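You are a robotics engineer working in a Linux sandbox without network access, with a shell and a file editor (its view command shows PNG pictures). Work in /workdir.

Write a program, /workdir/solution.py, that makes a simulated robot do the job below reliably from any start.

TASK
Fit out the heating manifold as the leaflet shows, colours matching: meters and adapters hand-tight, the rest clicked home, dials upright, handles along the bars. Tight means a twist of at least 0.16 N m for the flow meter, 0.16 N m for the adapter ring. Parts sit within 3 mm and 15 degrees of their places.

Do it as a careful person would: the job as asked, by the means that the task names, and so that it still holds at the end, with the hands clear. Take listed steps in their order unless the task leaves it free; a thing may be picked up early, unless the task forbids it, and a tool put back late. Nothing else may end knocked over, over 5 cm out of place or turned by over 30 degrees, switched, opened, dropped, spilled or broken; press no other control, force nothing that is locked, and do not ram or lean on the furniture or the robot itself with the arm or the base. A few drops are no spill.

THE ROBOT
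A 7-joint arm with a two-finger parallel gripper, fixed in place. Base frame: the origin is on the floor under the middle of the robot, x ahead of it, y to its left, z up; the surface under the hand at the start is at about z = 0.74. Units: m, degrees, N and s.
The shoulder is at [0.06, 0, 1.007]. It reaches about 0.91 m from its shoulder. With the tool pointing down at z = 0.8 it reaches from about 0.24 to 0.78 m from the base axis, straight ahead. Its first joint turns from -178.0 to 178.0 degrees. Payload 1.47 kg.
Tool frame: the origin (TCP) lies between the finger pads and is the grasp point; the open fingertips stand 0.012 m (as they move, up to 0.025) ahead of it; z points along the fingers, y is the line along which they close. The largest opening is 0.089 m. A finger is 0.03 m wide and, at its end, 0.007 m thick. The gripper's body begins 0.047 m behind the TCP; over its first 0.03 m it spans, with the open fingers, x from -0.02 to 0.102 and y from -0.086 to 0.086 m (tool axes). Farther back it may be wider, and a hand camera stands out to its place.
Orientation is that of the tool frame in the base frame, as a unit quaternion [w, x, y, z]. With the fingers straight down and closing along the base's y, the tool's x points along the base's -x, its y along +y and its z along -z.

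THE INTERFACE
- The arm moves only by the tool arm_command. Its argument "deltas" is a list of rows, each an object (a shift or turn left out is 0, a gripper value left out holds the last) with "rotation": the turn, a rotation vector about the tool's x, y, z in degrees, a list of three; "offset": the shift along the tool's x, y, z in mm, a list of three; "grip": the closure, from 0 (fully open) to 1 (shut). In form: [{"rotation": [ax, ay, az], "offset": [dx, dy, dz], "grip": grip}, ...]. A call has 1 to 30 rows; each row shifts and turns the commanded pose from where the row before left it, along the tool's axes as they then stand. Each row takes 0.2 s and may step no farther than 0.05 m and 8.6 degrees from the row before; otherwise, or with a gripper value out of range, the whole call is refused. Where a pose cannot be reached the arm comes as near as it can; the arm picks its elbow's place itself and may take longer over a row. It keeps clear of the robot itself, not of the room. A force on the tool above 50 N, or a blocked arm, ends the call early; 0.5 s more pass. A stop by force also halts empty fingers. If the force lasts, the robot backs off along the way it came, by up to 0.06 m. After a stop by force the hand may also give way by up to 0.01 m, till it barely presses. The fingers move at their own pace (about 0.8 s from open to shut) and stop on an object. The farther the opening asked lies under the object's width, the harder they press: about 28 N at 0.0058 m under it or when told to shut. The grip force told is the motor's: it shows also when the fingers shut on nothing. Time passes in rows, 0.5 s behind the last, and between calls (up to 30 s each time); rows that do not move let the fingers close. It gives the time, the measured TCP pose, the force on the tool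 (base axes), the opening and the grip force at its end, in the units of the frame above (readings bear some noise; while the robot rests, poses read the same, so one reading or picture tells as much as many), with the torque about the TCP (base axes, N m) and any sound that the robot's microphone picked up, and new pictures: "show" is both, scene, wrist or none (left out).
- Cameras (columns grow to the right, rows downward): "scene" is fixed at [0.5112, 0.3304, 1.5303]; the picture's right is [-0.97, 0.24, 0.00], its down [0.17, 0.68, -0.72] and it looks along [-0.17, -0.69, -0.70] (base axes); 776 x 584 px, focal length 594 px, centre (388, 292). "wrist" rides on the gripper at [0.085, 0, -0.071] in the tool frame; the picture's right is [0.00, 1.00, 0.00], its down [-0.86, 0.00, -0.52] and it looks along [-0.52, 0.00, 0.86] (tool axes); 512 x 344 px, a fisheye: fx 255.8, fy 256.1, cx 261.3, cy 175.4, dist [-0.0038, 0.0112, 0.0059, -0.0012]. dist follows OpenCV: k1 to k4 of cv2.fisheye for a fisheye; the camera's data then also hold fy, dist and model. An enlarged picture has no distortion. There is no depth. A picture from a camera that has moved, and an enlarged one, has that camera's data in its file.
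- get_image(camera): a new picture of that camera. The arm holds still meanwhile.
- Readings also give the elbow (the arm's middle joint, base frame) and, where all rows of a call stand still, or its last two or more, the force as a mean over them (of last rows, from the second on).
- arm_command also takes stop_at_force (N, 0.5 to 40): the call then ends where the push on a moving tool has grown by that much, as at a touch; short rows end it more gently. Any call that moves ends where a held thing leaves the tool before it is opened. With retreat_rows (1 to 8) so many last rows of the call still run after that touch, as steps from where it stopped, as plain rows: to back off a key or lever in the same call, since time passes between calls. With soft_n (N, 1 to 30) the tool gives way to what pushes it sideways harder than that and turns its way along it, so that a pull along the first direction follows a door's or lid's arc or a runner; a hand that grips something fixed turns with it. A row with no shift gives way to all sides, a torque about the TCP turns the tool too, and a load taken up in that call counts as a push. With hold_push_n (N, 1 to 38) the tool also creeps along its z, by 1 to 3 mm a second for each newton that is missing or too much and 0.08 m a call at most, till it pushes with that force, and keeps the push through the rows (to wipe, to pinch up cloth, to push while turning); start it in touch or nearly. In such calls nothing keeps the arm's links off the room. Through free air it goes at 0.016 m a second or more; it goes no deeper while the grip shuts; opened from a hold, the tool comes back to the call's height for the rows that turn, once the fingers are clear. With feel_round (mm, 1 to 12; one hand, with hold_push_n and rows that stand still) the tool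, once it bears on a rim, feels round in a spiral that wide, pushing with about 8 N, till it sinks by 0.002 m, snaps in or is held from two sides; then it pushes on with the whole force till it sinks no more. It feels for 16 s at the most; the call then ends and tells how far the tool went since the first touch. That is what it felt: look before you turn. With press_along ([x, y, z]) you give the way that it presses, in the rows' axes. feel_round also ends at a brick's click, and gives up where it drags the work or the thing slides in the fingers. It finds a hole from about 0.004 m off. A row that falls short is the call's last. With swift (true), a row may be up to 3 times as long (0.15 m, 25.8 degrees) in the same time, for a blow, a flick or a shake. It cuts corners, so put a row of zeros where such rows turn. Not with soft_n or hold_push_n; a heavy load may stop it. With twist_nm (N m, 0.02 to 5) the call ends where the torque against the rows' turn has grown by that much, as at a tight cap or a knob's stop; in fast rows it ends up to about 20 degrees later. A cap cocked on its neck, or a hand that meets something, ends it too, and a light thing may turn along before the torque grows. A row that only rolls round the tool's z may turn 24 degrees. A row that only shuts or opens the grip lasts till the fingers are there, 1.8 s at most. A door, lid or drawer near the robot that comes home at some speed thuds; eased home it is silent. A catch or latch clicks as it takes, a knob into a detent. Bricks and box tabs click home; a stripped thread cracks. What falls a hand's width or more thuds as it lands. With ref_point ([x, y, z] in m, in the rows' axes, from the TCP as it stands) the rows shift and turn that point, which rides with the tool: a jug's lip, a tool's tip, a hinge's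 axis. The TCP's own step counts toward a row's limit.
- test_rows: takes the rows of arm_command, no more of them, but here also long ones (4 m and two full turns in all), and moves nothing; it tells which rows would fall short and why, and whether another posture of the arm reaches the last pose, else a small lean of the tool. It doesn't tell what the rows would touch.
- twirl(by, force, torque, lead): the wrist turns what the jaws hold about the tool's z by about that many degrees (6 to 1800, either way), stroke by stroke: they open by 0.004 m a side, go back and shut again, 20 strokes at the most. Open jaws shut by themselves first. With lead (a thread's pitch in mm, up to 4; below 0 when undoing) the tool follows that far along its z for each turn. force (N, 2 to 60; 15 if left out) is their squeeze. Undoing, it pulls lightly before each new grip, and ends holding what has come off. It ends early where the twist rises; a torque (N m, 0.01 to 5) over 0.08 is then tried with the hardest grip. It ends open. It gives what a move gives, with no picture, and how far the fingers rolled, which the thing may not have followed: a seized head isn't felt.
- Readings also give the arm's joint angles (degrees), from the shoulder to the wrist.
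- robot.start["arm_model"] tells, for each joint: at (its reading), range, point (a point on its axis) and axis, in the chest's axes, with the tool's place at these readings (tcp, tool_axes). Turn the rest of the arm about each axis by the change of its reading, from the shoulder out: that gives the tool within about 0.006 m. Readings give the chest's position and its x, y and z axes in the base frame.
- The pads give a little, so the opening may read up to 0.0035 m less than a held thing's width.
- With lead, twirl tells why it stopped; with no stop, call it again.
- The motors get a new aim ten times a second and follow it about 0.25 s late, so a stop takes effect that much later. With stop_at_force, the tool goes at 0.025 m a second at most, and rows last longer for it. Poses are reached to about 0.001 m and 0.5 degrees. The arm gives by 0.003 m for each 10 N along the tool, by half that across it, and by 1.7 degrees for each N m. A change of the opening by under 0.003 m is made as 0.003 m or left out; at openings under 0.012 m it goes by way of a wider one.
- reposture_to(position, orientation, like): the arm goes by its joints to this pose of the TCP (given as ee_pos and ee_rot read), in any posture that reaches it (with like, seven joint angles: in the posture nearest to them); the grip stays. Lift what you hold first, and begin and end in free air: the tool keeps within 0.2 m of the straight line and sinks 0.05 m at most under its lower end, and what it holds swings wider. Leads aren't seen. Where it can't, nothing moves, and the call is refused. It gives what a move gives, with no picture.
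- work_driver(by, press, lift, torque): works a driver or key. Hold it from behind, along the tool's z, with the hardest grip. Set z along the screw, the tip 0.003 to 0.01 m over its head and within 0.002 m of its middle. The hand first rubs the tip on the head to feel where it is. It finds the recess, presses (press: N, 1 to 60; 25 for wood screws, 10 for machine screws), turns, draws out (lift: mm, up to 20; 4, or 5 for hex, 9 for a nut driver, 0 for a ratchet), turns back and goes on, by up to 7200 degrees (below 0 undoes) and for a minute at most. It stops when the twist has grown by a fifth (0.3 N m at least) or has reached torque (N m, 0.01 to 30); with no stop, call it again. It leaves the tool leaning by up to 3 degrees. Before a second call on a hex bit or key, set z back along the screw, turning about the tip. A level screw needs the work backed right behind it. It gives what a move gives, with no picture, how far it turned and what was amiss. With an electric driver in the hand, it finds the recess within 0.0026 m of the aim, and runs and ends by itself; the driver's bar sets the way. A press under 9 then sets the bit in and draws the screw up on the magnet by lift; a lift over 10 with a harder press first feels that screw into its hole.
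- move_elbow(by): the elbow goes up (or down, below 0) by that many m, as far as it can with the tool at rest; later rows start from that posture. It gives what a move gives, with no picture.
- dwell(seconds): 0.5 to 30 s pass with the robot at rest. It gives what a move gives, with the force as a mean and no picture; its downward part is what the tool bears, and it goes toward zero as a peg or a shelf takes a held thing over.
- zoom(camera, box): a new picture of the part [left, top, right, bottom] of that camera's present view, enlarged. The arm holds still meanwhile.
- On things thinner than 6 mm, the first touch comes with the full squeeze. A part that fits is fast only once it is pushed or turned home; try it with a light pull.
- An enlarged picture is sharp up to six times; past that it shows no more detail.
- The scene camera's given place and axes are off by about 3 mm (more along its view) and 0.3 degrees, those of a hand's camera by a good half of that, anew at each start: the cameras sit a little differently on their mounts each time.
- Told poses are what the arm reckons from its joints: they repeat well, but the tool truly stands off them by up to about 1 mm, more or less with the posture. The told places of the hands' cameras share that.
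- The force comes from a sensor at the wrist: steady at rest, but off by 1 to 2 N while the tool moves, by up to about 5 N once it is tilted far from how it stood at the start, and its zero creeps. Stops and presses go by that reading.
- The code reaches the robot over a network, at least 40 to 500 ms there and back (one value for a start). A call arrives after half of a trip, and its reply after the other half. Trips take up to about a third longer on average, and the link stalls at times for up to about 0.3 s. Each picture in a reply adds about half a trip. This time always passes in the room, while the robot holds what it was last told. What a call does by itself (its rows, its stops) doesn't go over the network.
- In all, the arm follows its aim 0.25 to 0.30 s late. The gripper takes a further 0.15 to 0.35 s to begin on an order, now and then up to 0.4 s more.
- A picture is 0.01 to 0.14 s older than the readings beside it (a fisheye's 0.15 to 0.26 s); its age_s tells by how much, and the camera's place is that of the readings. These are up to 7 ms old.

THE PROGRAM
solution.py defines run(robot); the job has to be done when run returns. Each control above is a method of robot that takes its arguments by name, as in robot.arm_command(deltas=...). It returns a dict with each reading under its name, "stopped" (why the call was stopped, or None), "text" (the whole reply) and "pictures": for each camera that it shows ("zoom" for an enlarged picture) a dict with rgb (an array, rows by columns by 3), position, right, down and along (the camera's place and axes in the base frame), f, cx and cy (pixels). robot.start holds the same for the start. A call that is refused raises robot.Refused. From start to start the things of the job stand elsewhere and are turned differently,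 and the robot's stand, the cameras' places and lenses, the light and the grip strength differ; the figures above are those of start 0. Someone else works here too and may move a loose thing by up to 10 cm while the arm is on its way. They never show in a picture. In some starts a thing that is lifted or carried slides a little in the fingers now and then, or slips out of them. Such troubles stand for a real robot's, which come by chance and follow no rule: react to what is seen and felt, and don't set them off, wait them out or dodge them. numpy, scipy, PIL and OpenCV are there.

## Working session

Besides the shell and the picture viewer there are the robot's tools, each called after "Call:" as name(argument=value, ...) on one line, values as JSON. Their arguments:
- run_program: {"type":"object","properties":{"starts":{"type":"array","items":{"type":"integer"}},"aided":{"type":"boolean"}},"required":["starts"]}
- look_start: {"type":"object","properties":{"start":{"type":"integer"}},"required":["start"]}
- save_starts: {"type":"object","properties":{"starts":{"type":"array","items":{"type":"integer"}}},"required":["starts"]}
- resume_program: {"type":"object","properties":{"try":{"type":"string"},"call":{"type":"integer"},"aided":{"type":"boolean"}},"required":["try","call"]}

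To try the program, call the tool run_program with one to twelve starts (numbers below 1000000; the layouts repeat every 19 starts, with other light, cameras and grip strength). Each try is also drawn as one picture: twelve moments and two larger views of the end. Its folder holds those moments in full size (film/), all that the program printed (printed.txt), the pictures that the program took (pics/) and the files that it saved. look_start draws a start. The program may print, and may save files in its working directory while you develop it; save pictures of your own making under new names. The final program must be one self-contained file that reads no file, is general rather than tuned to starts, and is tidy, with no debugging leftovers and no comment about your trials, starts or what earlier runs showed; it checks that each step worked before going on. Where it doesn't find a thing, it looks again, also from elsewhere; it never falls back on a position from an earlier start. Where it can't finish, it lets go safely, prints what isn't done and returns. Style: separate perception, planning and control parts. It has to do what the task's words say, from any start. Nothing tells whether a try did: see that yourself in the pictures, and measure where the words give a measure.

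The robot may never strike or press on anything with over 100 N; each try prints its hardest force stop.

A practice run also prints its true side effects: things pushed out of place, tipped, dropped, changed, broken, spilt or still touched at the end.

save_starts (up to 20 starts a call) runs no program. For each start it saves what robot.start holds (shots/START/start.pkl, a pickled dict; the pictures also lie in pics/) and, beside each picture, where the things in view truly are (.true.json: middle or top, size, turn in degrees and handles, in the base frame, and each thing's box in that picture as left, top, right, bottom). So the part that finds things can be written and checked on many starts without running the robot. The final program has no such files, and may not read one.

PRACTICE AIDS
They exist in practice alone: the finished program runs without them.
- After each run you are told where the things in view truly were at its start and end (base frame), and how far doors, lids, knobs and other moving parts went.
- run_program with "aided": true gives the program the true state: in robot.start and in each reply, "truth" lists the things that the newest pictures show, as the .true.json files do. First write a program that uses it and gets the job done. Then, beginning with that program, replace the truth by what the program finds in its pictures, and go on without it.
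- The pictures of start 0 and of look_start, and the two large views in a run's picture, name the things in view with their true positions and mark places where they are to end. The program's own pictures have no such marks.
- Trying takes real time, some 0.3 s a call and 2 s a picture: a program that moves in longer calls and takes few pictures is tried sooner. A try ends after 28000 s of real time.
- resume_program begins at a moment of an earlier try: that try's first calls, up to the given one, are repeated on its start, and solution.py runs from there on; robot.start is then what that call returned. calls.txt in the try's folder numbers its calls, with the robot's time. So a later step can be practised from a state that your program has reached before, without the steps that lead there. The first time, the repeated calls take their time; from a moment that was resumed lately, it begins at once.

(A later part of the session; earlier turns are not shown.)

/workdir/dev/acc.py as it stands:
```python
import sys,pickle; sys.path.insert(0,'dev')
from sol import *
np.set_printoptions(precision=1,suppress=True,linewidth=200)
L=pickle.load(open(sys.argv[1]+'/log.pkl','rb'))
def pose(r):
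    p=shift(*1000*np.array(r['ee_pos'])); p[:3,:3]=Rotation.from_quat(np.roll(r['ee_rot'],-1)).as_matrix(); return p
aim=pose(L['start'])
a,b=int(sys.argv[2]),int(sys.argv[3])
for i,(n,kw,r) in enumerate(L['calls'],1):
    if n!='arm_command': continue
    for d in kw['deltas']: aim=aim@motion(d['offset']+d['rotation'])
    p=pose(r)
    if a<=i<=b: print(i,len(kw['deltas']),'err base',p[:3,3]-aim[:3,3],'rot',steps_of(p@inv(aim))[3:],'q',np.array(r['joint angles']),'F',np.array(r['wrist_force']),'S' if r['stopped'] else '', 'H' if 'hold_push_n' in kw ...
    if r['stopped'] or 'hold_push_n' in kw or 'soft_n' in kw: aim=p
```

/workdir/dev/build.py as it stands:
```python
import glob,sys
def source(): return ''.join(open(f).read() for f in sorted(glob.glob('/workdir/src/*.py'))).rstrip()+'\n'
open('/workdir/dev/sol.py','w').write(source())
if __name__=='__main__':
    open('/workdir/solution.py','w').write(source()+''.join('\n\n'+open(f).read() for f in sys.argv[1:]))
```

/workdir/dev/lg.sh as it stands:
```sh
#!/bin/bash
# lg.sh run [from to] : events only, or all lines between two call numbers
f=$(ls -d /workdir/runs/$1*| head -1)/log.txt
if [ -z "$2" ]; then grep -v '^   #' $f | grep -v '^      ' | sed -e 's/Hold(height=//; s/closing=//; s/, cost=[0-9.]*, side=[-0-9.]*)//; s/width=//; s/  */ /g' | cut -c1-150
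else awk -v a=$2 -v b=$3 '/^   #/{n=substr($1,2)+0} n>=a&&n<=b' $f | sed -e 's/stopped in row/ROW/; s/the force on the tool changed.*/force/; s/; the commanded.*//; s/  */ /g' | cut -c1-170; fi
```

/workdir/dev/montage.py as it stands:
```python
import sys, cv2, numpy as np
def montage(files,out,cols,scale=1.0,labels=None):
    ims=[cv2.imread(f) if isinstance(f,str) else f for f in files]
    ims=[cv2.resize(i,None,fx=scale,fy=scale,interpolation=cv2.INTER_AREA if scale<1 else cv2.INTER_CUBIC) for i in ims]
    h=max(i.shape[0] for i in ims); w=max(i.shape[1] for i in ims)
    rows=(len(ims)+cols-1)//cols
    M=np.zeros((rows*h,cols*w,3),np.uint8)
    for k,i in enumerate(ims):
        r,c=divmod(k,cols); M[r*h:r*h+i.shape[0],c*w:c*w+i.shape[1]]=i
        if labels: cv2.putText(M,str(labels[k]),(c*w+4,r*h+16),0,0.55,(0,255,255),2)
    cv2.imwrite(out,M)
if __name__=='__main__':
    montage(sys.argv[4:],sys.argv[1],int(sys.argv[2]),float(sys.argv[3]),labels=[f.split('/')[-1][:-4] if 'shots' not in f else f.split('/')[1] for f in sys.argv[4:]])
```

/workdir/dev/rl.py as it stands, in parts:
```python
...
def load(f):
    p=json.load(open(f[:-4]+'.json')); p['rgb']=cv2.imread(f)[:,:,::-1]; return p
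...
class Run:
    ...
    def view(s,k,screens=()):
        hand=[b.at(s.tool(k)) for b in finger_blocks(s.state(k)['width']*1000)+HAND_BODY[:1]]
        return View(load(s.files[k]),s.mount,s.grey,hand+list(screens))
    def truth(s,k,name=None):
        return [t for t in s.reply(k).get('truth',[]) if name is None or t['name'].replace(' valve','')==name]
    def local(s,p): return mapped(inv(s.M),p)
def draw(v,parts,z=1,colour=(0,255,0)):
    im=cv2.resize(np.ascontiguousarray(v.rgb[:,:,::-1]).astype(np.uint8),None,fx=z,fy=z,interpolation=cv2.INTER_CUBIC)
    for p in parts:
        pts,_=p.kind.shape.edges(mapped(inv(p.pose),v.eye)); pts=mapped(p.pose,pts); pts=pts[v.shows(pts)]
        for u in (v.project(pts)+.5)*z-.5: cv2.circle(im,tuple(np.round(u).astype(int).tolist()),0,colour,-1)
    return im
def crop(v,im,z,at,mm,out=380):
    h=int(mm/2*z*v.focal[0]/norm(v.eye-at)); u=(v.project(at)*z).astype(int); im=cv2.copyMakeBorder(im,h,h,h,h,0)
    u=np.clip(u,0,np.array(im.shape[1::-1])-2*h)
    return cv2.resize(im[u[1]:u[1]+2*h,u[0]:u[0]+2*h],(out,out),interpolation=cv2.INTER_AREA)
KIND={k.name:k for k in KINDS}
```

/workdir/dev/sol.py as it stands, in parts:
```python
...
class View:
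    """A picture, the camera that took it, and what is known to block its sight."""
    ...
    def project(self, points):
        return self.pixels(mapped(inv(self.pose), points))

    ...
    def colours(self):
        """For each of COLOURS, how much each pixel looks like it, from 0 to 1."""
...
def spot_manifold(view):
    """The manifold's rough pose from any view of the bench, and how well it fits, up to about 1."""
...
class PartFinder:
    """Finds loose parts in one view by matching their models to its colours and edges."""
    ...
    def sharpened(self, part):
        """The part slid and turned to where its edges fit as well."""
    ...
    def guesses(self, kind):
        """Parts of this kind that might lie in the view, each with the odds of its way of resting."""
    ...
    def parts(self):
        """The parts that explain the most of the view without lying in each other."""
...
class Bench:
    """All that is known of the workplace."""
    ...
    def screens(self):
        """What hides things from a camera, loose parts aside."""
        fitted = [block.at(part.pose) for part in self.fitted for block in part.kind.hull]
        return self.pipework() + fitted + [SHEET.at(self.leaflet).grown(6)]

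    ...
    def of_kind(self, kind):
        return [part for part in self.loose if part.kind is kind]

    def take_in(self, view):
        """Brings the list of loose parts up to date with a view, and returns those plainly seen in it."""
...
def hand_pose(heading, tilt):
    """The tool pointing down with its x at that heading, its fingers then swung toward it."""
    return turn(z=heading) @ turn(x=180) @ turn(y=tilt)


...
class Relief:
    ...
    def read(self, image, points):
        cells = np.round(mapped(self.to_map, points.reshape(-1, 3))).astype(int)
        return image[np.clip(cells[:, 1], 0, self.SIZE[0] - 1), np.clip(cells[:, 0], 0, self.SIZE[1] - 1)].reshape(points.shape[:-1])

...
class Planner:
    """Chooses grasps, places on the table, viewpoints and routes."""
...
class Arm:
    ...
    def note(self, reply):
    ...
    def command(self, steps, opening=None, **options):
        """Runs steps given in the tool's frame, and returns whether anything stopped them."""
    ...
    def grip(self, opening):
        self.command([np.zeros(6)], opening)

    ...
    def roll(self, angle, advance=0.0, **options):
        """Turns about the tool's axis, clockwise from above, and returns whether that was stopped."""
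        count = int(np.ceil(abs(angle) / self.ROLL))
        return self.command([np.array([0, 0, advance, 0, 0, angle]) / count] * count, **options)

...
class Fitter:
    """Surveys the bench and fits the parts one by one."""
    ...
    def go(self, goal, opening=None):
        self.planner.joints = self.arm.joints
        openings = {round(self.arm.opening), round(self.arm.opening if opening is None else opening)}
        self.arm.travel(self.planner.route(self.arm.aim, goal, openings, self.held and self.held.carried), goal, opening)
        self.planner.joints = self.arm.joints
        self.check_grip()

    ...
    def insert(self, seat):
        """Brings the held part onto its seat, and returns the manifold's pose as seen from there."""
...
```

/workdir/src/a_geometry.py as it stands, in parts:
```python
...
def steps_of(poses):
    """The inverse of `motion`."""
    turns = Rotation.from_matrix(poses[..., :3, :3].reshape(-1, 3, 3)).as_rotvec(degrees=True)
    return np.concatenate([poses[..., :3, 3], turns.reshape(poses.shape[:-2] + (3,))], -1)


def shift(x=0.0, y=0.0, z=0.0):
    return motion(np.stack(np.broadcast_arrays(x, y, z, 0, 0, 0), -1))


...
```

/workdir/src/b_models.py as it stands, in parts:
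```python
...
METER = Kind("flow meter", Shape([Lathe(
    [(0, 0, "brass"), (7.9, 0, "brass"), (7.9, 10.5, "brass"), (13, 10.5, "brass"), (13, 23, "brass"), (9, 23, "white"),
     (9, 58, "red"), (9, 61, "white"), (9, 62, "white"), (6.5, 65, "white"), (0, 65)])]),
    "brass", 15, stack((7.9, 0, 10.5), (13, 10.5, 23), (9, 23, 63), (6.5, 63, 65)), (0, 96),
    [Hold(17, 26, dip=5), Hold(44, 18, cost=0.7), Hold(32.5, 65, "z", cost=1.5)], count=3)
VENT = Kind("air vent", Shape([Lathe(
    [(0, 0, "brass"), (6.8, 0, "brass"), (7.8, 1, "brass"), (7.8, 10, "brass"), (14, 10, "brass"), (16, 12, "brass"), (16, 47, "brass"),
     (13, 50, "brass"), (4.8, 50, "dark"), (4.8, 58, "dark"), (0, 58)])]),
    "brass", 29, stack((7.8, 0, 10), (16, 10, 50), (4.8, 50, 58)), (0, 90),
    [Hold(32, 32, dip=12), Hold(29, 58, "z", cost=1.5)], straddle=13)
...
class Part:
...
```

```bash
cd /workdir && python3 - <<'E'
import sys; sys.path.insert(0,'/workdir/dev')
from rl import *
R=Run('015_start5'); Q=Run('015_start1')
out=[];out2=[]
for r,k,name in [(R,41,'flow meter'),(R,43,'flow meter'),(R,22,'air vent'),(Q,62,'flow meter')]:
    v=r.view(k); t=min(r.truth(k,name),key=lambda t:norm(v.project(np.array(t['centre'])*1000)-256)); c=np.array(t['centre'])*1000
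    out.append(crop(v,draw(v,[],2),2,c,90,340)); m=(np.dstack([v.colours[6],v.colours[2],v.colours[0]])*255).astype(np.uint8); out2.append(crop(v,m,1,c,90,340))
    hsv=cv2.cvtColor(v.balanced,cv2.COLOR_RGB2HSV); u=v.project(c).astype(int); h=int(35*v.focal[0]/norm(v.eye-c)); p=hsv[u[1]-h:u[1]+h,u[0]-h:u[0]+h].reshape(-1,3); p=p[(p[:,1]>.3)&(p[:,0]>20)&(p[:,0]<70)]
    print(np.percentile(p,[5,25,50,75,95],axis=0).T.round(2).tolist(), r.grey, v.grey if 0 else np.median(v.rgb.reshape(-1,3),0))
montage(out+out2,'view/m.png',4)
E
```

```text
[[38.56, 40.35, 42.06, 43.23, 44.36], [0.33, 0.43, 0.5, 0.56, 0.58], [0.76, 0.81, 1.07, 1.26, 1.4]] [148.5 145.5 143. ] [154. 152. 153.]
[[38.38, 39.73, 40.5, 41.3, 42.12], [0.31, 0.33, 0.35, 0.38, 0.4], [0.87, 0.97, 1.06, 1.16, 1.27]] [148.5 145.5 143. ] [161. 159. 160.]
[[37.2, 39.57, 41.11, 42.3, 43.06], [0.36, 0.55, 0.59, 0.61, 0.65], [0.69, 0.79, 0.95, 1.18, 1.31]] [148.5 145.5 143. ] [150. 146. 143.]
[[38.3, 39.84, 40.6, 41.69, 42.96], [0.35, 0.49, 0.58, 0.62, 0.67], [0.68, 0.72, 0.8, 0.93, 1.31]] [167. 160. 157.] [154. 148. 146.]
```

View /workdir/view/m.png

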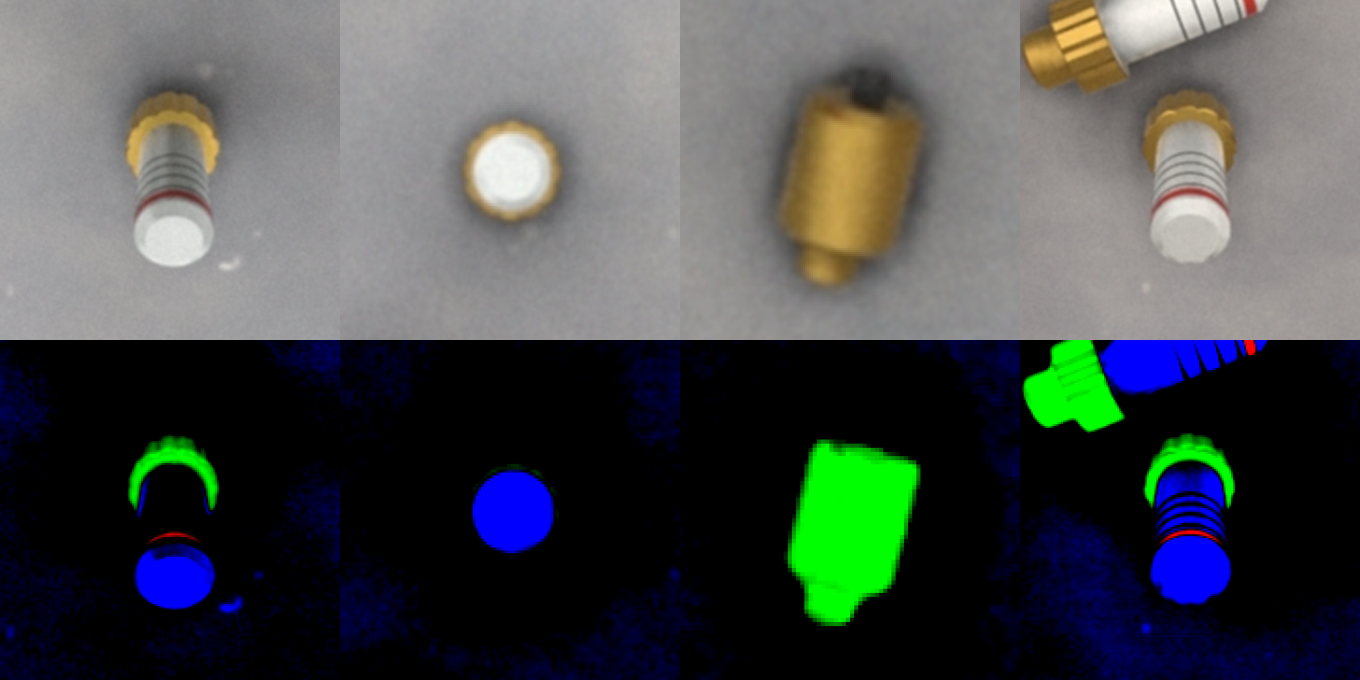

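```bash
cd /workdir && python3 - <<'E'
import sys; sys.path.insert(0,'/workdir/dev')
from rl import *
R=Run('015_start5'); B=Bench(R.M); v=R.view(22,B.screens()[:-1]); F=PartFinder(v,R.M)
out=[]
for part,odds in F.guesses(VENT):
    p=F.sharpened(part); out.append(crop(v,draw(v,[p],4),4,p.middle,90,340))
ev=((F.evidence[2]+1)*127).astype(np.uint8); out.append(cv2.resize(np.dstack([ev]*3),(340,340)))
# close-ups of parts in the hand / seated
Q=Run('015_start7')
for r in (Q,):
  for e in r.L['events']:
    if e[0]=='inhand' and e[2] in('air vent','adapter ring','red handle','red thermometer','orange actuator','locking collar'):
        v=r.view(e[1]); p=Part(KIND[e[2]],e[4]); out.append(crop(v,draw(v,[p],2),2,p.middle,80,340)); print(e[1],e[2])
montage(out[:16],'view/m.png',4)
E
```

```text
138 locking collar
156 adapter ring
194 orange actuator
213 air vent
225 air vent
245 red thermometer
273 red handle
286 red handle
299 red handle
```

View /workdir/view/m.png

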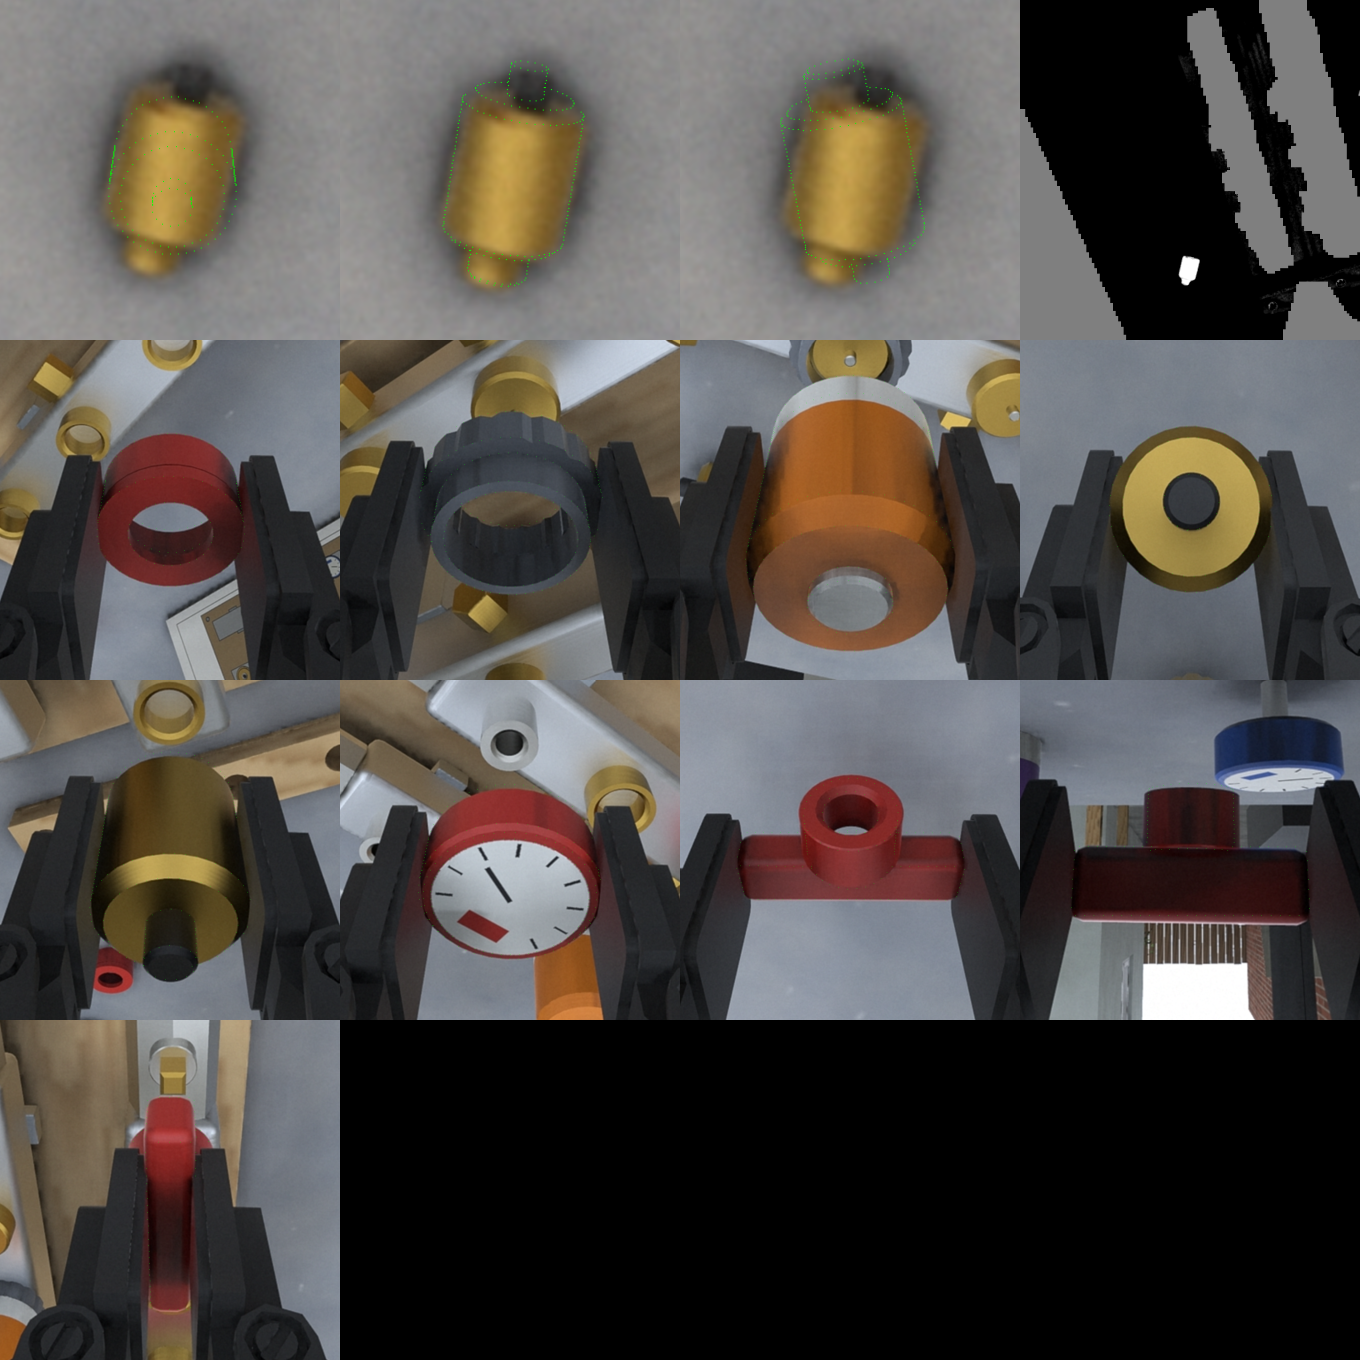

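```bash
cd /workdir && python3 - <<'E'
import sys; sys.path.insert(0,'/workdir/dev')
from rl import *
R=Run('015_start5'); B=Bench(R.M)
for k in (16,18,20,22,24,26):
    v=R.view(k,B.screens()); F=PartFinder(v,R.M)
    print(k,[(p.kind.name,R.local(p.middle).round().tolist(),round(float(p.match),2),round(float(s),2)) for p,s in F.parts() if p.kind in(VENT,METER)])
    B.take_in(v); print('   ->',[(R.local(p.middle).round().tolist(),round(float(p.match),2)) for p in B.of_kind(VENT)])
E
```

```text
16 [('flow meter', [-33.0, 155.0, 12.0], 0.5, 1.0)]
   -> []
18 []
   -> []
20 []
   -> []
22 [('air vent', [110.0, -174.0, 16.0], 0.39, 1.0)]
   -> [([110.0, -174.0, 16.0], 0.39)]
24 [('flow meter', [379.0, -69.0, 12.0], 0.46, 1.0), ('flow meter', [102.0, -174.0, 12.0], 0.46, 0.43), ('flow meter', [406.0, 130.0, 12.0], 0.37, 0.88)]
   -> []
26 [('flow meter', [406.0, 130.0, 12.0], 0.47, 1.0), ('flow meter', [379.0, -68.0, 12.0], 0.44, 1.0)]
   -> []
```

```bash
cd /workdir && python3 - <<'E'
s=open('dev/rl.py').read()
s=s.replace("""def draw(v,parts,z=1,colour=(0,255,0)):""","""def draw(v,parts,z=1,colour=(0,255,0),r=0):""").replace("tolist()),0,colour,-1)","tolist()),r,colour,-1)")
open('dev/rl.py','w').write(s)
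E
python3 - <<'E'
import sys; sys.path.insert(0,'/workdir/dev')
from rl import *
out=[]
for name in ('red thermometer','air vent','adapter ring'):
  for r in (Run('015_start1'),Run('015_start7'),Run('015_start5')):
    es=[e for e in r.L['events'] if e[0]=='inhand' and e[2]==name]
    if not es: 
        es=[e for e in Run('015_start7').L['events'] if e[0]=='seated' and e[2]==name]; r=Run('015_start7')
    e=es[-1]
    v=r.view(e[1]); p=Part(KIND[e[2]],e[4]); out.append(crop(v,draw(v,[p],2,r=1),2,p.middle,66,450))
montage(out,'view/m.png',3)
E
```

```text
(no output)
```

View /workdir/view/m.png

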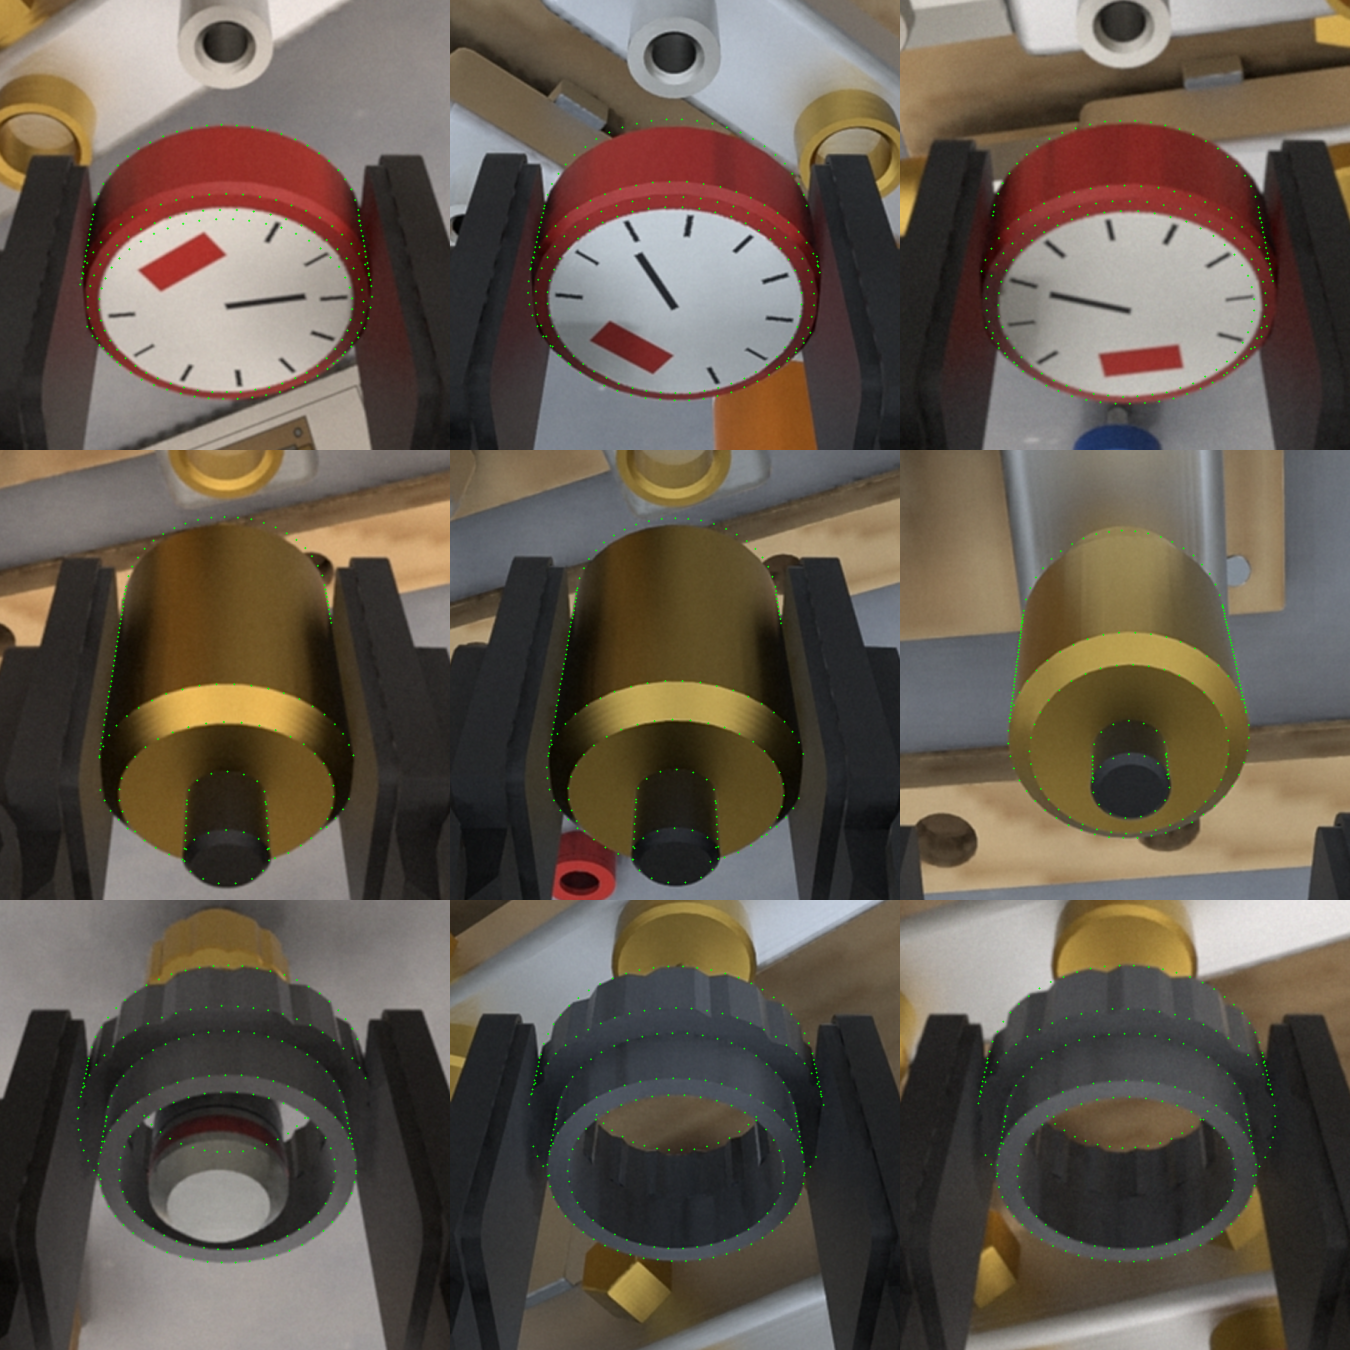

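```bash
cd /workdir && cat > dev/x1.py <<'E'
np.set_printoptions(precision=1, suppress=True, linewidth=220)
def run(robot):
    F=Fitter(robot); A=F.arm
    rough,fit=spot_manifold(View(robot.start["pictures"]["scene"]))
    F.bench=Bench(rough); F.planner=Planner(F.kinematics,F.bench)
    def say(t): print(t,'err',A.pose[:3,3]-A.aim[:3,3],steps_of(A.pose@inv(A.aim))[3:],'q',A.joints)
    F.go(rough@shift(0,-45,190)@hand_pose(70,0),60); say('go')
    for k in range(2):
        A.roll(130); say('+130'); A.roll(-130); say('-130')
    A.ROLL=8
    A.roll(130); say('slow +130'); A.command([np.zeros(6)]*5); say('wait'); A.roll(-130); say('slow -130')
    A.ROLL=22
    A.roll(130,0.5); say('+130 adv'); A.roll(-130); say('-130')
    A.roll(130,0.5,twist_nm=0.3); say('+130 twist'); A.roll(-130); say('-130')
    A.command([np.array([0,0,-1,0,0,0]),np.array([0,0,1,0,0,0])]); say('jog')
    A.roll(-130); say('-130'); A.roll(130); say('+130')
    A.grip(0)
    r=robot.twirl(by=200,force=20,lead=1.5); A.note(r); say('twirl'); print(r['text'][:600])
E
python3 dev/build.py dev/x1.py
```

```text
(no output)
```

Call:
run_program(starts=[1])

```text
start 1: the program ran to its end; ended at 42 s after 17 calls; force stops 0; side effects: none; picture: runs/016_start1/film.png
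truly, at the start (base frame, m): flow meter middle [0.444, -0.11, 0.752], turned 94.0 degrees; locking collar middle [0.743, -0.343, 0.748], turned 62.0 degrees; adapter ring middle [0.592, -0.508, 0.749], turned -122.0 degrees; green actuator middle [0.456, 0.036, 0.765], turned -58.0 degrees; flow meter middle [0.479, -0.502, 0.752], turned -177.0 degrees; locking collar middle [0.79, -0.409, 0.748], turned -137.0 degrees; adapter ring middle [0.735, -0.124, 0.749], turned -157.0 degrees; orange actuator middle [0.523, 0.274, 0.765], turned 25.0 degrees; flow meter middle [0.485, -0.224, 0.752], turned -156.0 degrees; locking collar middle [0.357, -0.361, 0.748], turned 161.0 degrees; adapter ring middle [0.355, -0.155, 0.749], turned -179.0 degrees; purple actuator middle [0.417, 0.268, 0.765], turned -90.0 degrees; air vent middle [0.765, -0.301, 0.756], turned -60.0 degrees; red thermometer middle [0.762, 0.151, 0.756], turned 133.0 degrees; red valve handle middle [0.458, 0.438, 0.749], turned 119.0 degrees; blue thermometer middle [0.692, 0.299, 0.756], turned 125.0 degrees
truly, at the end (base frame, m): flow meter middle [0.444, -0.11, 0.752], turned 94.0 degrees; green actuator middle [0.456, 0.036, 0.765], turned -58.0 degrees; flow meter middle [0.479, -0.502, 0.752], turned -177.0 degrees; locking collar middle [0.79, -0.409, 0.748], turned -137.0 degrees; adapter ring middle [0.735, -0.124, 0.749], turned -157.0 degrees; orange actuator middle [0.523, 0.274, 0.765], turned 25.0 degrees; flow meter middle [0.485, -0.224, 0.752], turned -156.0 degrees; locking collar middle [0.357, -0.361, 0.748], turned 161.0 degrees; adapter ring middle [0.355, -0.155, 0.749], turned -179.0 degrees; purple actuator middle [0.417, 0.268, 0.765], turned -90.0 degrees;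 red thermometer middle [0.762, 0.151, 0.756], turned 133.0 degrees; red valve handle middle [0.458, 0.438, 0.749], turned 119.0 degrees; blue thermometer middle [0.692, 0.299, 0.756], turned 125.0 degrees; blue valve handle middle [0.604, 0.425, 0.749], turned 7.0 degrees; manifold leaflet middle [0.928, -0.005, 0.873], turned -96.0 degrees
go err [ 0.   0.1 -0.4] [ 0. -0. -0.] q [-62.4  13.   62.2 115.4 -13.4  59.2  26.2]
+130 err [ 0.2 -0.4  0.4] [ 0.1 -0.1 -0.5] q [-46.1   8.7  44.1 115.5  -6.9  58.4 151.7]
-130 err [0.3 0.3 0.2] [ 0.  -0.   0.5] q [-62.4  13.   62.3 115.3 -13.5  59.3  25.8]
+130 err [-0.1 -0.   0.4] [ 0.1 -0.1 -0.2] q [-46.5   8.7  44.5 115.6  -7.   58.4 151.6]
-130 err [ 0.1 -0.   0.4] [ 0.  -0.   0.4] q [-62.   12.7  61.8 115.4 -13.   59.2  25.5]
slow +130 err [-0.2 -0.3 -0.4] [ 0.  -0.1 -0.1] q [-46.1   8.7  44.1 115.7  -7.   58.2 151.5]
wait err [-0.1 -0.  -0.4] [ 0.  -0.1  0.1] q [-46.1   8.7  44.2 115.7  -7.   58.2 151.3]
slow -130 err [0.2 0.4 0.2] [-0.  -0.1  0.3] q [-60.6  12.1  60.2 115.4 -12.3  58.9  25.1]
+130 adv err [-0.2  0.2  0.4] [ 0.  -0.1 -0.3] q [-44.3   8.4  42.3 115.7  -6.5  58.2 151.4]
-130 err [0.  0.5 0.1] [ 0.  -0.   0.2] q [-61.7  12.6  61.4 115.5 -13.   59.   25.7]
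+130 twist err [-0.2 -0.2  0.5] [ 0.1 -0.1 -0.1] q [-46.1   8.6  44.1 115.8  -6.9  58.  151.4]
-130 err [ 0.1 -0.2  0.6] [ 0.  -0.   0.2] q [-61.4  12.6  61.1 115.5 -12.9  59.   25.6]
jog err [-0.1 -0.  -0.2] [ 0.  -0.  -0.1] q [-61.3  12.5  61.  115.6 -12.8  58.9  25.9]
-130 err [-0.1 -0.1  0.2] [ 0.  -0.2  0.4] q [-76.7  30.5  83.2 114.2 -33.5  65.7 -89.7]
+130 err [ 0.3 -0.3 -0.2] [ 0.1  0.1 -0.2] q [-60.7  12.5  60.2 115.3 -12.5  59.1  25.6]
twirl err [ 0.2 -0.1 -0.4] [ 0.2  0.2 -0. ] q [-60.8  12.6  60.3 115.4 -12.5  59.1  25.5]
time: 42.0
ee_pos: [0.5512, -0.0321, 0.9286]
ee_rot: [-0.001, 0.985, -0.174, -0.002]
wrist_force: [0.1, 0.1, -0.1]
mean force: [0.07, 0.16, -0.02]
moment: [-0.01, 0.02, -0.01]
width: 0.0
finger_force: 22.7
joint angles: [-60.8, 12.6, 60.3, 115.4, -12.5, 59.1, 25.5]
elbow: [0.1431, -0.055, 1.2871]
chest position: [-0.0001, -0.0, 1.0069]
chest axes: [[1.0, 0.0, 0.0], [0.0, 1.0, 0.0], [0.0, 0.0, 1.0]]
fingers rolled: 0.0
strokes: 0
stopped: the jaws are shut, and hold nothing
```

```bash
cd /workdir && (python3 dev/acc.py runs/015_start1 104 136; python3 dev/acc.py runs/015_start1 160 166; python3 dev/acc.py runs/015_start1 271 288) | sed 's/  */ /g' | cut -c1-140
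```

```text
104 5 err base [ 0.2 -0.6 -3.3] rot [-0.5 -0.7 0.1] q [ -25.9 28.9 27.4 98.5 -15.9 56.3 -137.6] F [ 0.9 -0.5 0.7] S H
105 5 err base [0. 0. 0.] rot [0. 0. 0.] q [ -25.9 28.9 27.4 98.5 -15.8 56.3 -137.6] F [0.5 0.3 0.4] H
106 30 err base [ 0.4 -0.8 -1.2] rot [-0. -0.1 -0. ] q [ 7.8 27. -12.9 98.7 7.5 55. 83.8] F [ 0.4 -0.1 3.8] H
107 8 err base [-0.6 0.3 -0.3] rot [ 0. -0.1 -0.2] q [ 17.3 28.1 -23.9 99.1 13.4 55.2 143.5] F [ 0. -0.8 3.5] H
108 5 err base [0. 0. 0.] rot [0. 0. 0.] q [ 17.3 28.1 -23.9 99.1 13.4 55.2 143.4] F [ 2.1 -1.6 0.5] H
109 1 err base [-0.2 0.2 -0.2] rot [-0. 0.1 0.4] q [ 17.3 28.1 -23.8 99.2 13.4 55.2 143.1] F [0. 0.4 0.1] 
110 1 err base [-0.9 0.8 -0.7] rot [-0.1 0.1 0.2] q [ 17.4 28.5 -23.8 98.4 13.2 56. 143.5] F [-0.1 0.3 0. ] 
111 14 err base [ 0.3 0.6 -0.2] rot [0.1 0.2 0.6] q [ -24.8 29.1 26. 98. -14.7 56.5 -139. ] F [-0.1 0.2 0.2] 
112 1 err base [-0. -0.3 -0.2] rot [0.1 0.2 0.5] q [ -24.8 29.1 25.9 98. -14.7 56.5 -138.9] F [-0.7 -0.4 0.1] 
113 14 err base [-0.2 -0.4 -0.5] rot [-0.1 -0. -0. ] q [ 18.2 28.8 -25. 98.5 14.2 55.7 142.9] F [ 1.4 -2.2 -0.3] 
114 1 err base [-0.5 0.5 -0.5] rot [-0.1 -0. 0.4] q [ 18.2 28.7 -24.9 98.6 14.1 55.7 142.7] F [0.3 0.3 0. ] 
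115 1 err base [-0.5 0.5 -0.5] rot [-0.1 -0. 0.4] q [ 18.2 28.7 -24.9 98.6 14.1 55.7 142.6] F [0.1 0.3 0. ] 
116 14 err base [ 0.3 0.4 -0.3] rot [-0.1 0.3 0.6] q [ -24. 29.1 25.2 98. -14.6 56.4 -139. ] F [-0.1 0.4 0. ] 
117 1 err base [-0.3 0.5 -0.6] rot [-0.3 0.3 0.6] q [ -23.9 29.1 25.1 98. -14.7 56.5 -138.9] F [-1. -0.5 0.1] 
118 14 err base [-0.4 -0.7 -1.1] rot [-0.2 0.1 -0. ] q [ 18.9 29.2 -25.8 98.5 14.6 55.8 142.6] F [-1. -2.1 0. ] 
119 1 err base [ 0.1 0.4 -0. ] rot [-0.1 0.1 0.5] q [ 18.9 29.2 -25.7 98.3 14.5 56. 142.3] F [-0.1 0.5 -0.2] 
120 1 err base [0.1 0.5 0.1] rot [-0.1 0.1 0.5] q [ 18.9 29.2 -25.7 98.3 14.5 56. 142.3] F [ 0.1 0.4 -0.3] 
121 14 err base [ 0.3 0.6 -0.5] rot [-0.1 0.1 0.9] q [ -25.5 29.6 27. 98.1 -15.7 56.3 -138.6] F [ 0. 0.4 -0.1] 
122 1 err base [-0.3 0. -0.4] rot [-0. 0.3 0.3] q [ -25.4 29.5 26.8 98.2 -15.6 56.3 -138.1] F [-0.7 -0.1 -0.2] 
123 14 err base [-0.1 -0.3 -0.2] rot [ 0.1 0. 132.4] q [-1.3 26.9 -1.9 98.6 1.2 54.6 18.9] F [-1.9 1.5 0.8] S 
124 2 err base [0. 0.1 0. ] rot [ 0. -0. 0.9] q [-1. 26.9 -2.2 98.7 1.3 54.6 20.8] F [-3. 1.4 1.1] 
125 2 err base [0. 0.1 0. ] rot [0. 0.1 0.8] q [-0.6 26.9 -2.8 98.6 1.6 54.6 23.7] F [-2.9 1.8 1. ] 
126 2 err base [0. 0.1 0. ] rot [ 0. -0. 0.9] q [-0.2 26.9 -3.3 98.7 1.9 54.6 26.6] F [-3. 1.4 1. ] 
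127 1 err base [ 1.3 -0.4 0.1] rot [ 0.3 -0.3 0.3] q [-0.2 26.9 -3.3 98.7 2.2 54.3 26.8] F [ 0. 0.4 -0.2] 
128 4 err base [ 0.8 -0.6 0.1] rot [ 0.3 -0.3 0.3] q [-0.1 22.5 -3.6 93.3 1.8 64.1 27.1] F [-0.2 0.4 -0.4] 
130 23 err base [ 2.6 -0.1 -0.6] rot [ 0.3 -0.2 0.1] q [ -23. 65.6 4.4 39.8 -26.8 63.9 -111.9] F [-0.2 0.3 0. ] 
132 29 err base [ 2.1 -0.3 -0.8] rot [ 0.2 -0.1 0.3] q [-14.6 74.2 -20.9 26.2 -6.4 71.1 72.6] F [-0.2 0.1 -0.4] 
134 1 err base [ 2.6 -0.4 -0.8] rot [ 0.1 -0. 0.3] q [-11.2 69.3 -21.9 37.1 -10.9 65.1 76. ] F [-0.2 -0.1 -0.2] 
135 1 err base [ 2.6 -0.4 -0.9] rot [0.1 0. 0.3] q [-11.2 69.3 -21.9 37. -10.8 65.1 76. ] F [-0.2 0. -0.2] 
136 21 err base [2.5 0.3 0.3] rot [ 0.1 -0. 0.3] q [-11.2 75.6 -22.1 38.2 -10.9 58.6 79.4] F [-0.3 0.2 0. ] 
160 5 err base [0.1 0. 0. ] rot [0.1 0.2 0.1] q [ 5.1 26.9 -8.4 100.9 3.1 51.5 65.5] F [2.9 0.1 3.1] H
161 1 err base [ 0. -0.1 -0.1] rot [-0.1 0.2 -0. ] q [ 5.1 27. -8.4 100.7 3.1 51.7 65.6] F [-0.1 0.4 -0.2] 
162 4 err base [-1.6 0.1 -2.5] rot [-0.1 0.1 -0. ] q [ 5.5 22. -8.9 96.6 2.2 60.8 66. ] F [ 0.1 0.5 -0.5] 
164 11 err base [-1.7 0.2 -3.5] rot [ 0.3 0.3 -0.1] q [-9.2 52. -2.1 60. 2. 68.3 18.8] F [ 0. 0.4 -0.4] 
166 1 err base [-2.4 -0.3 -3.5] rot [ 0.3 0.3 -0.1] q [-9.3 51.9 -2.1 60.3 2. 68.2 18.7] F [ 0. 0.5 -0.4] 
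271 1 err base [-0.1 0.2 -0.1] rot [0.1 0. 0. ] q [ -5. 12.3 1.5 124.3 -0.7 42.2 -29. ] F [ 0.4 0.7 -0.8] 
272 4 err base [-1.6 -0.5 -3.8] rot [-0.2 0.2 -0. ] q [ -5. 6.8 1.5 120.9 -0.7 51.3 -29. ] F [ 0.4 0.5 -0.9] 
273 10 err base [-1.2 -1. -3.9] rot [-0.1 0.3 -0.3] q [ -3.3 3.4 0.6 104.7 -0.4 51.1 0.4] F [ 0.2 0.6 -0.7] 
275 14 err base [-0.1 -0.4 -5. ] rot [ 0.1 0.2 -0.4] q [14.4 16.7 14.3 88.3 -5.2 54.8 3.4] F [ 0.3 0.5 -0.8] 
277 11 err base [-0.2 -0.4 -4.1] rot [-0.1 0.2 -0.3] q [ 19.2 -19.7 15.6 127.8 7.7 50.7 -5.5] F [ 0.5 0.8 -0.8] 
279 15 err base [-1.2 0.2 -3.4] rot [-0.1 0.2 -0.2] q [ 8.6 -27.8 -25.5 129. 8.6 69.6 -73.2] F [ 0.4 0.7 -0.7] 
281 18 err base [-1.8 0.5 -3.2] rot [0.1 0.2 0. ] q [-19.6 -12.8 -20.5 121.2 -6.6 50.1 4.7] F [ 0.2 0.6 -0.7] 
283 11 err base [-2.3 -1. -4.5] rot [-0.3 0.3 -0.1] q [-18.9 22.6 -15.2 80.1 7. 57.2 -4. ] F [ 0.2 0.6 -0.8] 
285 4 err base [-2.2 -0.3 -3.7] rot [-0.3 0.3 -0.1] q [-20. 24.1 -15.3 67.9 7.1 67.9 -3.6] F [ 0. 0.2 -1.2] 
286 14 err base [-3. -1.8 -4.4] rot [-0.1 0.1 -0.4] q [-31.9 62.9 7.1 45.5 16.4 60.7 -67.1] F [ 0.1 0.7 -1.1] 
288 1 err base [-3. -1.1 -4.5] rot [ 0.1 0.1 -0.3] q [-29.8 66.6 4.9 37.5 13.8 66.1 -63.3] F [ 0.3 0.8 -1. ] 
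```

```bash
cd /workdir && python3 - <<'E'
import pickle
L=pickle.load(open('/workdir/runs/015_start1/log.pkl','rb'))
for i in range(201,217):
    n,kw,r=L['calls'][i]
    t=[t for t in r.get('truth',[]) if t['name']=='adapter ring' and abs(t['centre'][0]-.548)<.01]
    print(i+1,t[0]['yaw'],r['moment'],end=' | ')
E
echo; for s in 1 5 7; do grep -E '^SEAT|snap|click|feel_|stop_=3' runs/015_start$s/log.txt | sed -e 's/stopped in row/ROW/; s/the force on the tool changed.*/force/; s/; the commanded.*//; s/ on the .*//; s/  */ /g; s/Mz.*j7 [-0-9]*//; s/ it sank.*//' | cut -c1-100; done; dev/lg.sh 015_start5 218 227 | cut -c1-120;  dev/lg.sh 015_start7 261 264 | cut -c1-120
```

```text
202 -99.0 [-0.09, 0.06, 0.0] | 203 -112.0 [-0.07, 0.03, 0.01] | 204 -115.0 [-0.04, 0.04, 0.03] | 205 -117.0 [-0.06, 0.06, 0.05] | 206 -121.0 [-0.08, 0.07, 0.03] | 207 -123.0 [-0.08, 0.06, 0.06] | 208 -126.0 [-0.05, 0.05, 0.06] | 209 -129.0 [-0.09, 0.06, 0.07] | 210 -133.0 [-0.07, 0.05, 0.07] | 211 -135.0 [-0.09, 0.06, 0.06] | 212 -139.0 [-0.08, 0.06, 0.08] | 213 -141.0 [-0.08, 0.1, 0.11] | 214 -144.0 [-0.1, 0.1, 0.15] | 215 -148.0 [0.0, 0.0, 0.04] | 216 -148.0 [-0.04, 0.07, 0.0] | 217 -148.0 [-0.06, 0.09, 0.0] | 
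SEAT flow meter
SEAT flow meter
 #103 t273 stop_=3 n=9 [ -1.1 44.2 130.3] F [-0.1 -0.7 0.2]  ROW 8: force
 #104 t279 hold_=8 feel_=3 n=5 [ -0.5 44.4 127. ] F [-0.9 -0.6 6.8]  ROW 5:
SEAT locking collar
 #154 t406 stop_=3 n=25 [ -2.9 43.5 145.7] F [ 0.9 0.6 -0.6]  ROW 13: force
 #155 t411 hold_=8 feel_=3 n=5 [ -2.8 44.1 113.7] F [1.2 1.8 2.1]  ROW 5:
 #159 t418 hold_=22 soft_=3 n=5 [ -3.1 43.8 112.1] F [-4. 1. 19.3]  snap 
SEAT adapter ring
 #174 t443 stop_=3 n=10 [ -0.2 -46.8 84.4] F [ 3.4 0.7 -1.6]  ROW 7: force
 #175 t461 hold_=8 feel_=3 n=5 [ -0.6 -47.5 79.9] F [1.4 0.3 7.2]  
SEAT adapter ring
 #241 t575 stop_=3 n=10 [ -0.3 -44.6 98.3] F [0.3 0.4 0.1]  ROW 2: force
 #242 t592 hold_=8 feel_=3 n=5 [ -4.4 -44.2 97.9] F [-0.2 0.2 7.2]  
SEAT orange actuator
 #262 t634 stop_=3 n=12 [ 0.3 -46.6 109. ] F [ 1.9 -0.3 -2.3]  ROW 7: force
 #263 t651 hold_=8 feel_=3 n=5 [ 1.4 -45.9 102.2] F [ 1.3 -0.4 5.9]  
SETBACK the orange actuator did not click call 271
SEAT orange actuator
SEAT air vent
 #322 t794 stop_=3 n=11 [123.9 45.7 130.9] F [ 1. 0.4 -1.1]  
 #326 t801 hold_=28 soft_=3 n=5 [123.9 45.4 129.2] F [-3.6 1.6 24.5]  snap 
SEAT red thermometer
 #354 t860 stop_=3 n=12 [-112.5 44.2 140.7] F [ 1.4 0.3 -1.5]  ROW 9: force
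 #355 t870 hold_=8 feel_=3 n=5 [-112.6 45.7 133.1] F [ 0.3 -0.2 6.4]  ROW 5:
 #358 t875 hold_=16 soft_=3 n=5 [-112.4 45.5 128.9] F [-2.2 -0.2 11.7]  snap 
SEAT red handle
 #400 t971 stop_=3 n=13 [-167.1 45.1 133. ] F [ 0.7 0.2 -0.5]  ROW 13: force
 #403 t976 hold_=22 soft_=3 n=5 [-166.2 44.8 130.2] F [-3.2 -0.7 18.9]  snap 
SEAT flow meter
SEAT flow meter
SEAT locking collar
 #87 t251 stop_=3 n=25 [ -1.2 44.8 123.1] F [-0.6 0. 0.6]  ROW 25: force
 #91 t258 hold_=28 soft_=3 n=5 [ -0.6 44.8 114.6] F [-2.9 -0.8 21.9]  snap 
SEAT adapter ring
 #106 t293 stop_=3 n=10 [ -0.7 -45.5 88.1] F [ 0.2 -0.1 0.1]  ROW 4: force
 #107 t297 hold_=8 feel_=3 n=5 [ 0.7 -43. 80.9] F [ 0.5 -0.9 5.3]  ROW 5:
SEAT orange actuator
 #145 t392 stop_=3 n=11 [ -2. -42.8 109.3] F [-0.6 -0.2 -0.2]  ROW 7: force
 #146 t410 hold_=8 feel_=3 n=5 [ -2.8 -45. 103.1] F [-0.5 -0.7 6.2]  
 #151 t420 hold_=28 soft_=3 n=5 [ -2.7 -44.1 101.1] F [-4.1 -0.9 24.4]  snap 
SEAT air vent
SEAT air vent
SEAT red thermometer
 #192 t545 stop_=3 n=12 [-111. 46.9 143.8] F [-0.2 0. 0.3]  ROW 6: force
 #193 t552 hold_=8 feel_=3 n=5 [-112.9 43.1 136.5] F [-1. -0.6 6.6]  ROW 5:
 #198 t562 hold_=28 soft_=3 n=5 [-112.4 44. 124.8] F [-4.3 -1.1 23.3]  snap 
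SEAT red handle
SEAT red handle
SEAT flow meter
SEAT flow meter
SEAT locking collar
 #141 t401 stop_=3 n=25 [ 0.7 46.2 125.7] F [-0.8 0.9 0.9]  ROW 25: force
 #144 t406 hold_=22 soft_=3 n=5 [ 0.7 45.8 123.3] F [-4.4 0.9 19.2]  snap 
SEAT adapter ring
 #159 t437 stop_=3 n=10 [ -0.7 -45.3 86.8] F [0.1 0.4 0.3]  ROW 7: force
 #160 t445 hold_=8 feel_=3 n=5 [ -0.7 -44.7 80.7] F [-0.2 -0.3 7.5]  ROW 5:
SEAT orange actuator
 #197 t536 stop_=3 n=12 [ -2.6 -42.3 103.2] F [-0.4 0.4 0.5]  ROW 12: force
 #201 t544 hold_=28 soft_=3 n=5 [ -2.2 -42.6 102. ] F [-4.6 0.4 25.1]  snap 
SEAT air vent
 #228 t604 stop_=3 n=11 [122.8 45. 133.4] F [-0.4 -1. -1.3]  ROW 10: force
 #233 t613 hold_=33 soft_=3 n=5 [122.8 44.6 123.7] F [-4.2 0.2 26.9]  snap 
SEAT red thermometer
 #248 t648 stop_=3 n=12 [-111.3 43.5 141.2] F [-1.2 0.1 -0.3]  ROW 5: force
 #249 t656 hold_=8 feel_=3 n=5 [-111.8 43.1 133.7] F [-1.3 -0.3 7.3]  ROW 5:
 #255 t667 hold_=33 soft_=3 n=5 [-111.6 43.4 124.6] F [-4.6 -0.6 28.2]  snap 
SEAT red handle
SEAT red handle
 #302 t780 stop_=3 n=13 [-167.8 44.4 139.6] F [ 0.7 1.7 -1.1]  ROW 7: force
 #303 t796 hold_=8 feel_=3 n=5 [-167.1 45.2 132.7] F [-1. 1.7 6.9]  ROW 5:
 #307 t803 hold_=22 soft_=3 n=5 [-166.7 44.9 130.2] F [-4.8 -0.6 19.4]  snap 
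 #218 zoom
 sight red handle [-309.6 -77.1 9.3] lean 108 m0.70 moved 0.6 TRUE-est [-0.6 0.3 -0.4] tilt 108 yaw -150.0(est -150)
 #219 t613 n=1 g=68 [-325.8 -86.9 104.9] F [0.9 0.3 0.3] Mz -0.12 w67.9 j7 126 
 #220 t614 n=1 g=68 [-325.8 -86.9 105. ] F [1. 0.2 0.4] Mz -0.13 w67.9 j7 126 
 #221 t618 stop_=5 n=20 [-325.9 -86.6 55.9] F [ 1.2 -0.1 0.9] Mz -0.12 w67.9 j7 129 ROW 15: force
SETBACK the hand met something on its way down to the red handle call 221
 #222 t619 n=4 [-325.2 -87. 115.8] F [0.9 0.3 0.1] Mz -0.12 w67.9 j7 126 
SEAT red handle on the flow bar at -165 mm call 222 t 619.4
 #223 t622 n=6 g=89 [-325.2 -86.8 105.2] F [1. 0.2 0.4] Mz -0.11 w88.9 j7 127 
 #224 zoom
 sight red handle [-309.6 -77.1 9.3] lean 108 m0.70 moved 0.1 TRUE-est [-0.5 0.4 -0.4] tilt 108 yaw -150.0(est -150)
 #225 t628 n=1 g=68 [-325.2 -86.9 105.2] F [1.1 0.2 0.3] Mz -0.13 w67.9 j7 127 
 #226 t630 n=1 g=68 [-325.2 -86.9 105.2] F [1.1 0.2 0.4] Mz -0.13 w67.9 j7 127 
 #227 t633 stop_=5 n=20 [-325.5 -85.4 56.1] F [1. 0. 1.1] Mz -0.1 w67.9 j7 129 ROW 15: force
SETBACK the hand met something on its way down to the red handle call 227
 #261 zoom
 sight red handle [-307. 157.8 9.4] lean 108 m0.74 moved 1.0 TRUE-est [-1.9 -0.3 -0.4] tilt 108 yaw -110.0(est -110)
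 #262 t682 n=1 g=68 [-312.4 140.9 101.4] F [-0.9 -1.1 -0.1] Mz 0.16 w68.0 j7 88 
 #263 t683 n=1 g=68 [-312.4 140.9 101.4] F [-0.8 -1. -0.3] Mz 0.15 w68.0 j7 88 
 #264 t688 stop_=5 n=21 [-313.1 140. 23.7] F [-0.2 -0.6 0.8] Mz 0.14 w68.0 j7 94 ROW 21: force
SETBACK the hand met something on its way down to the red handle call 264
```

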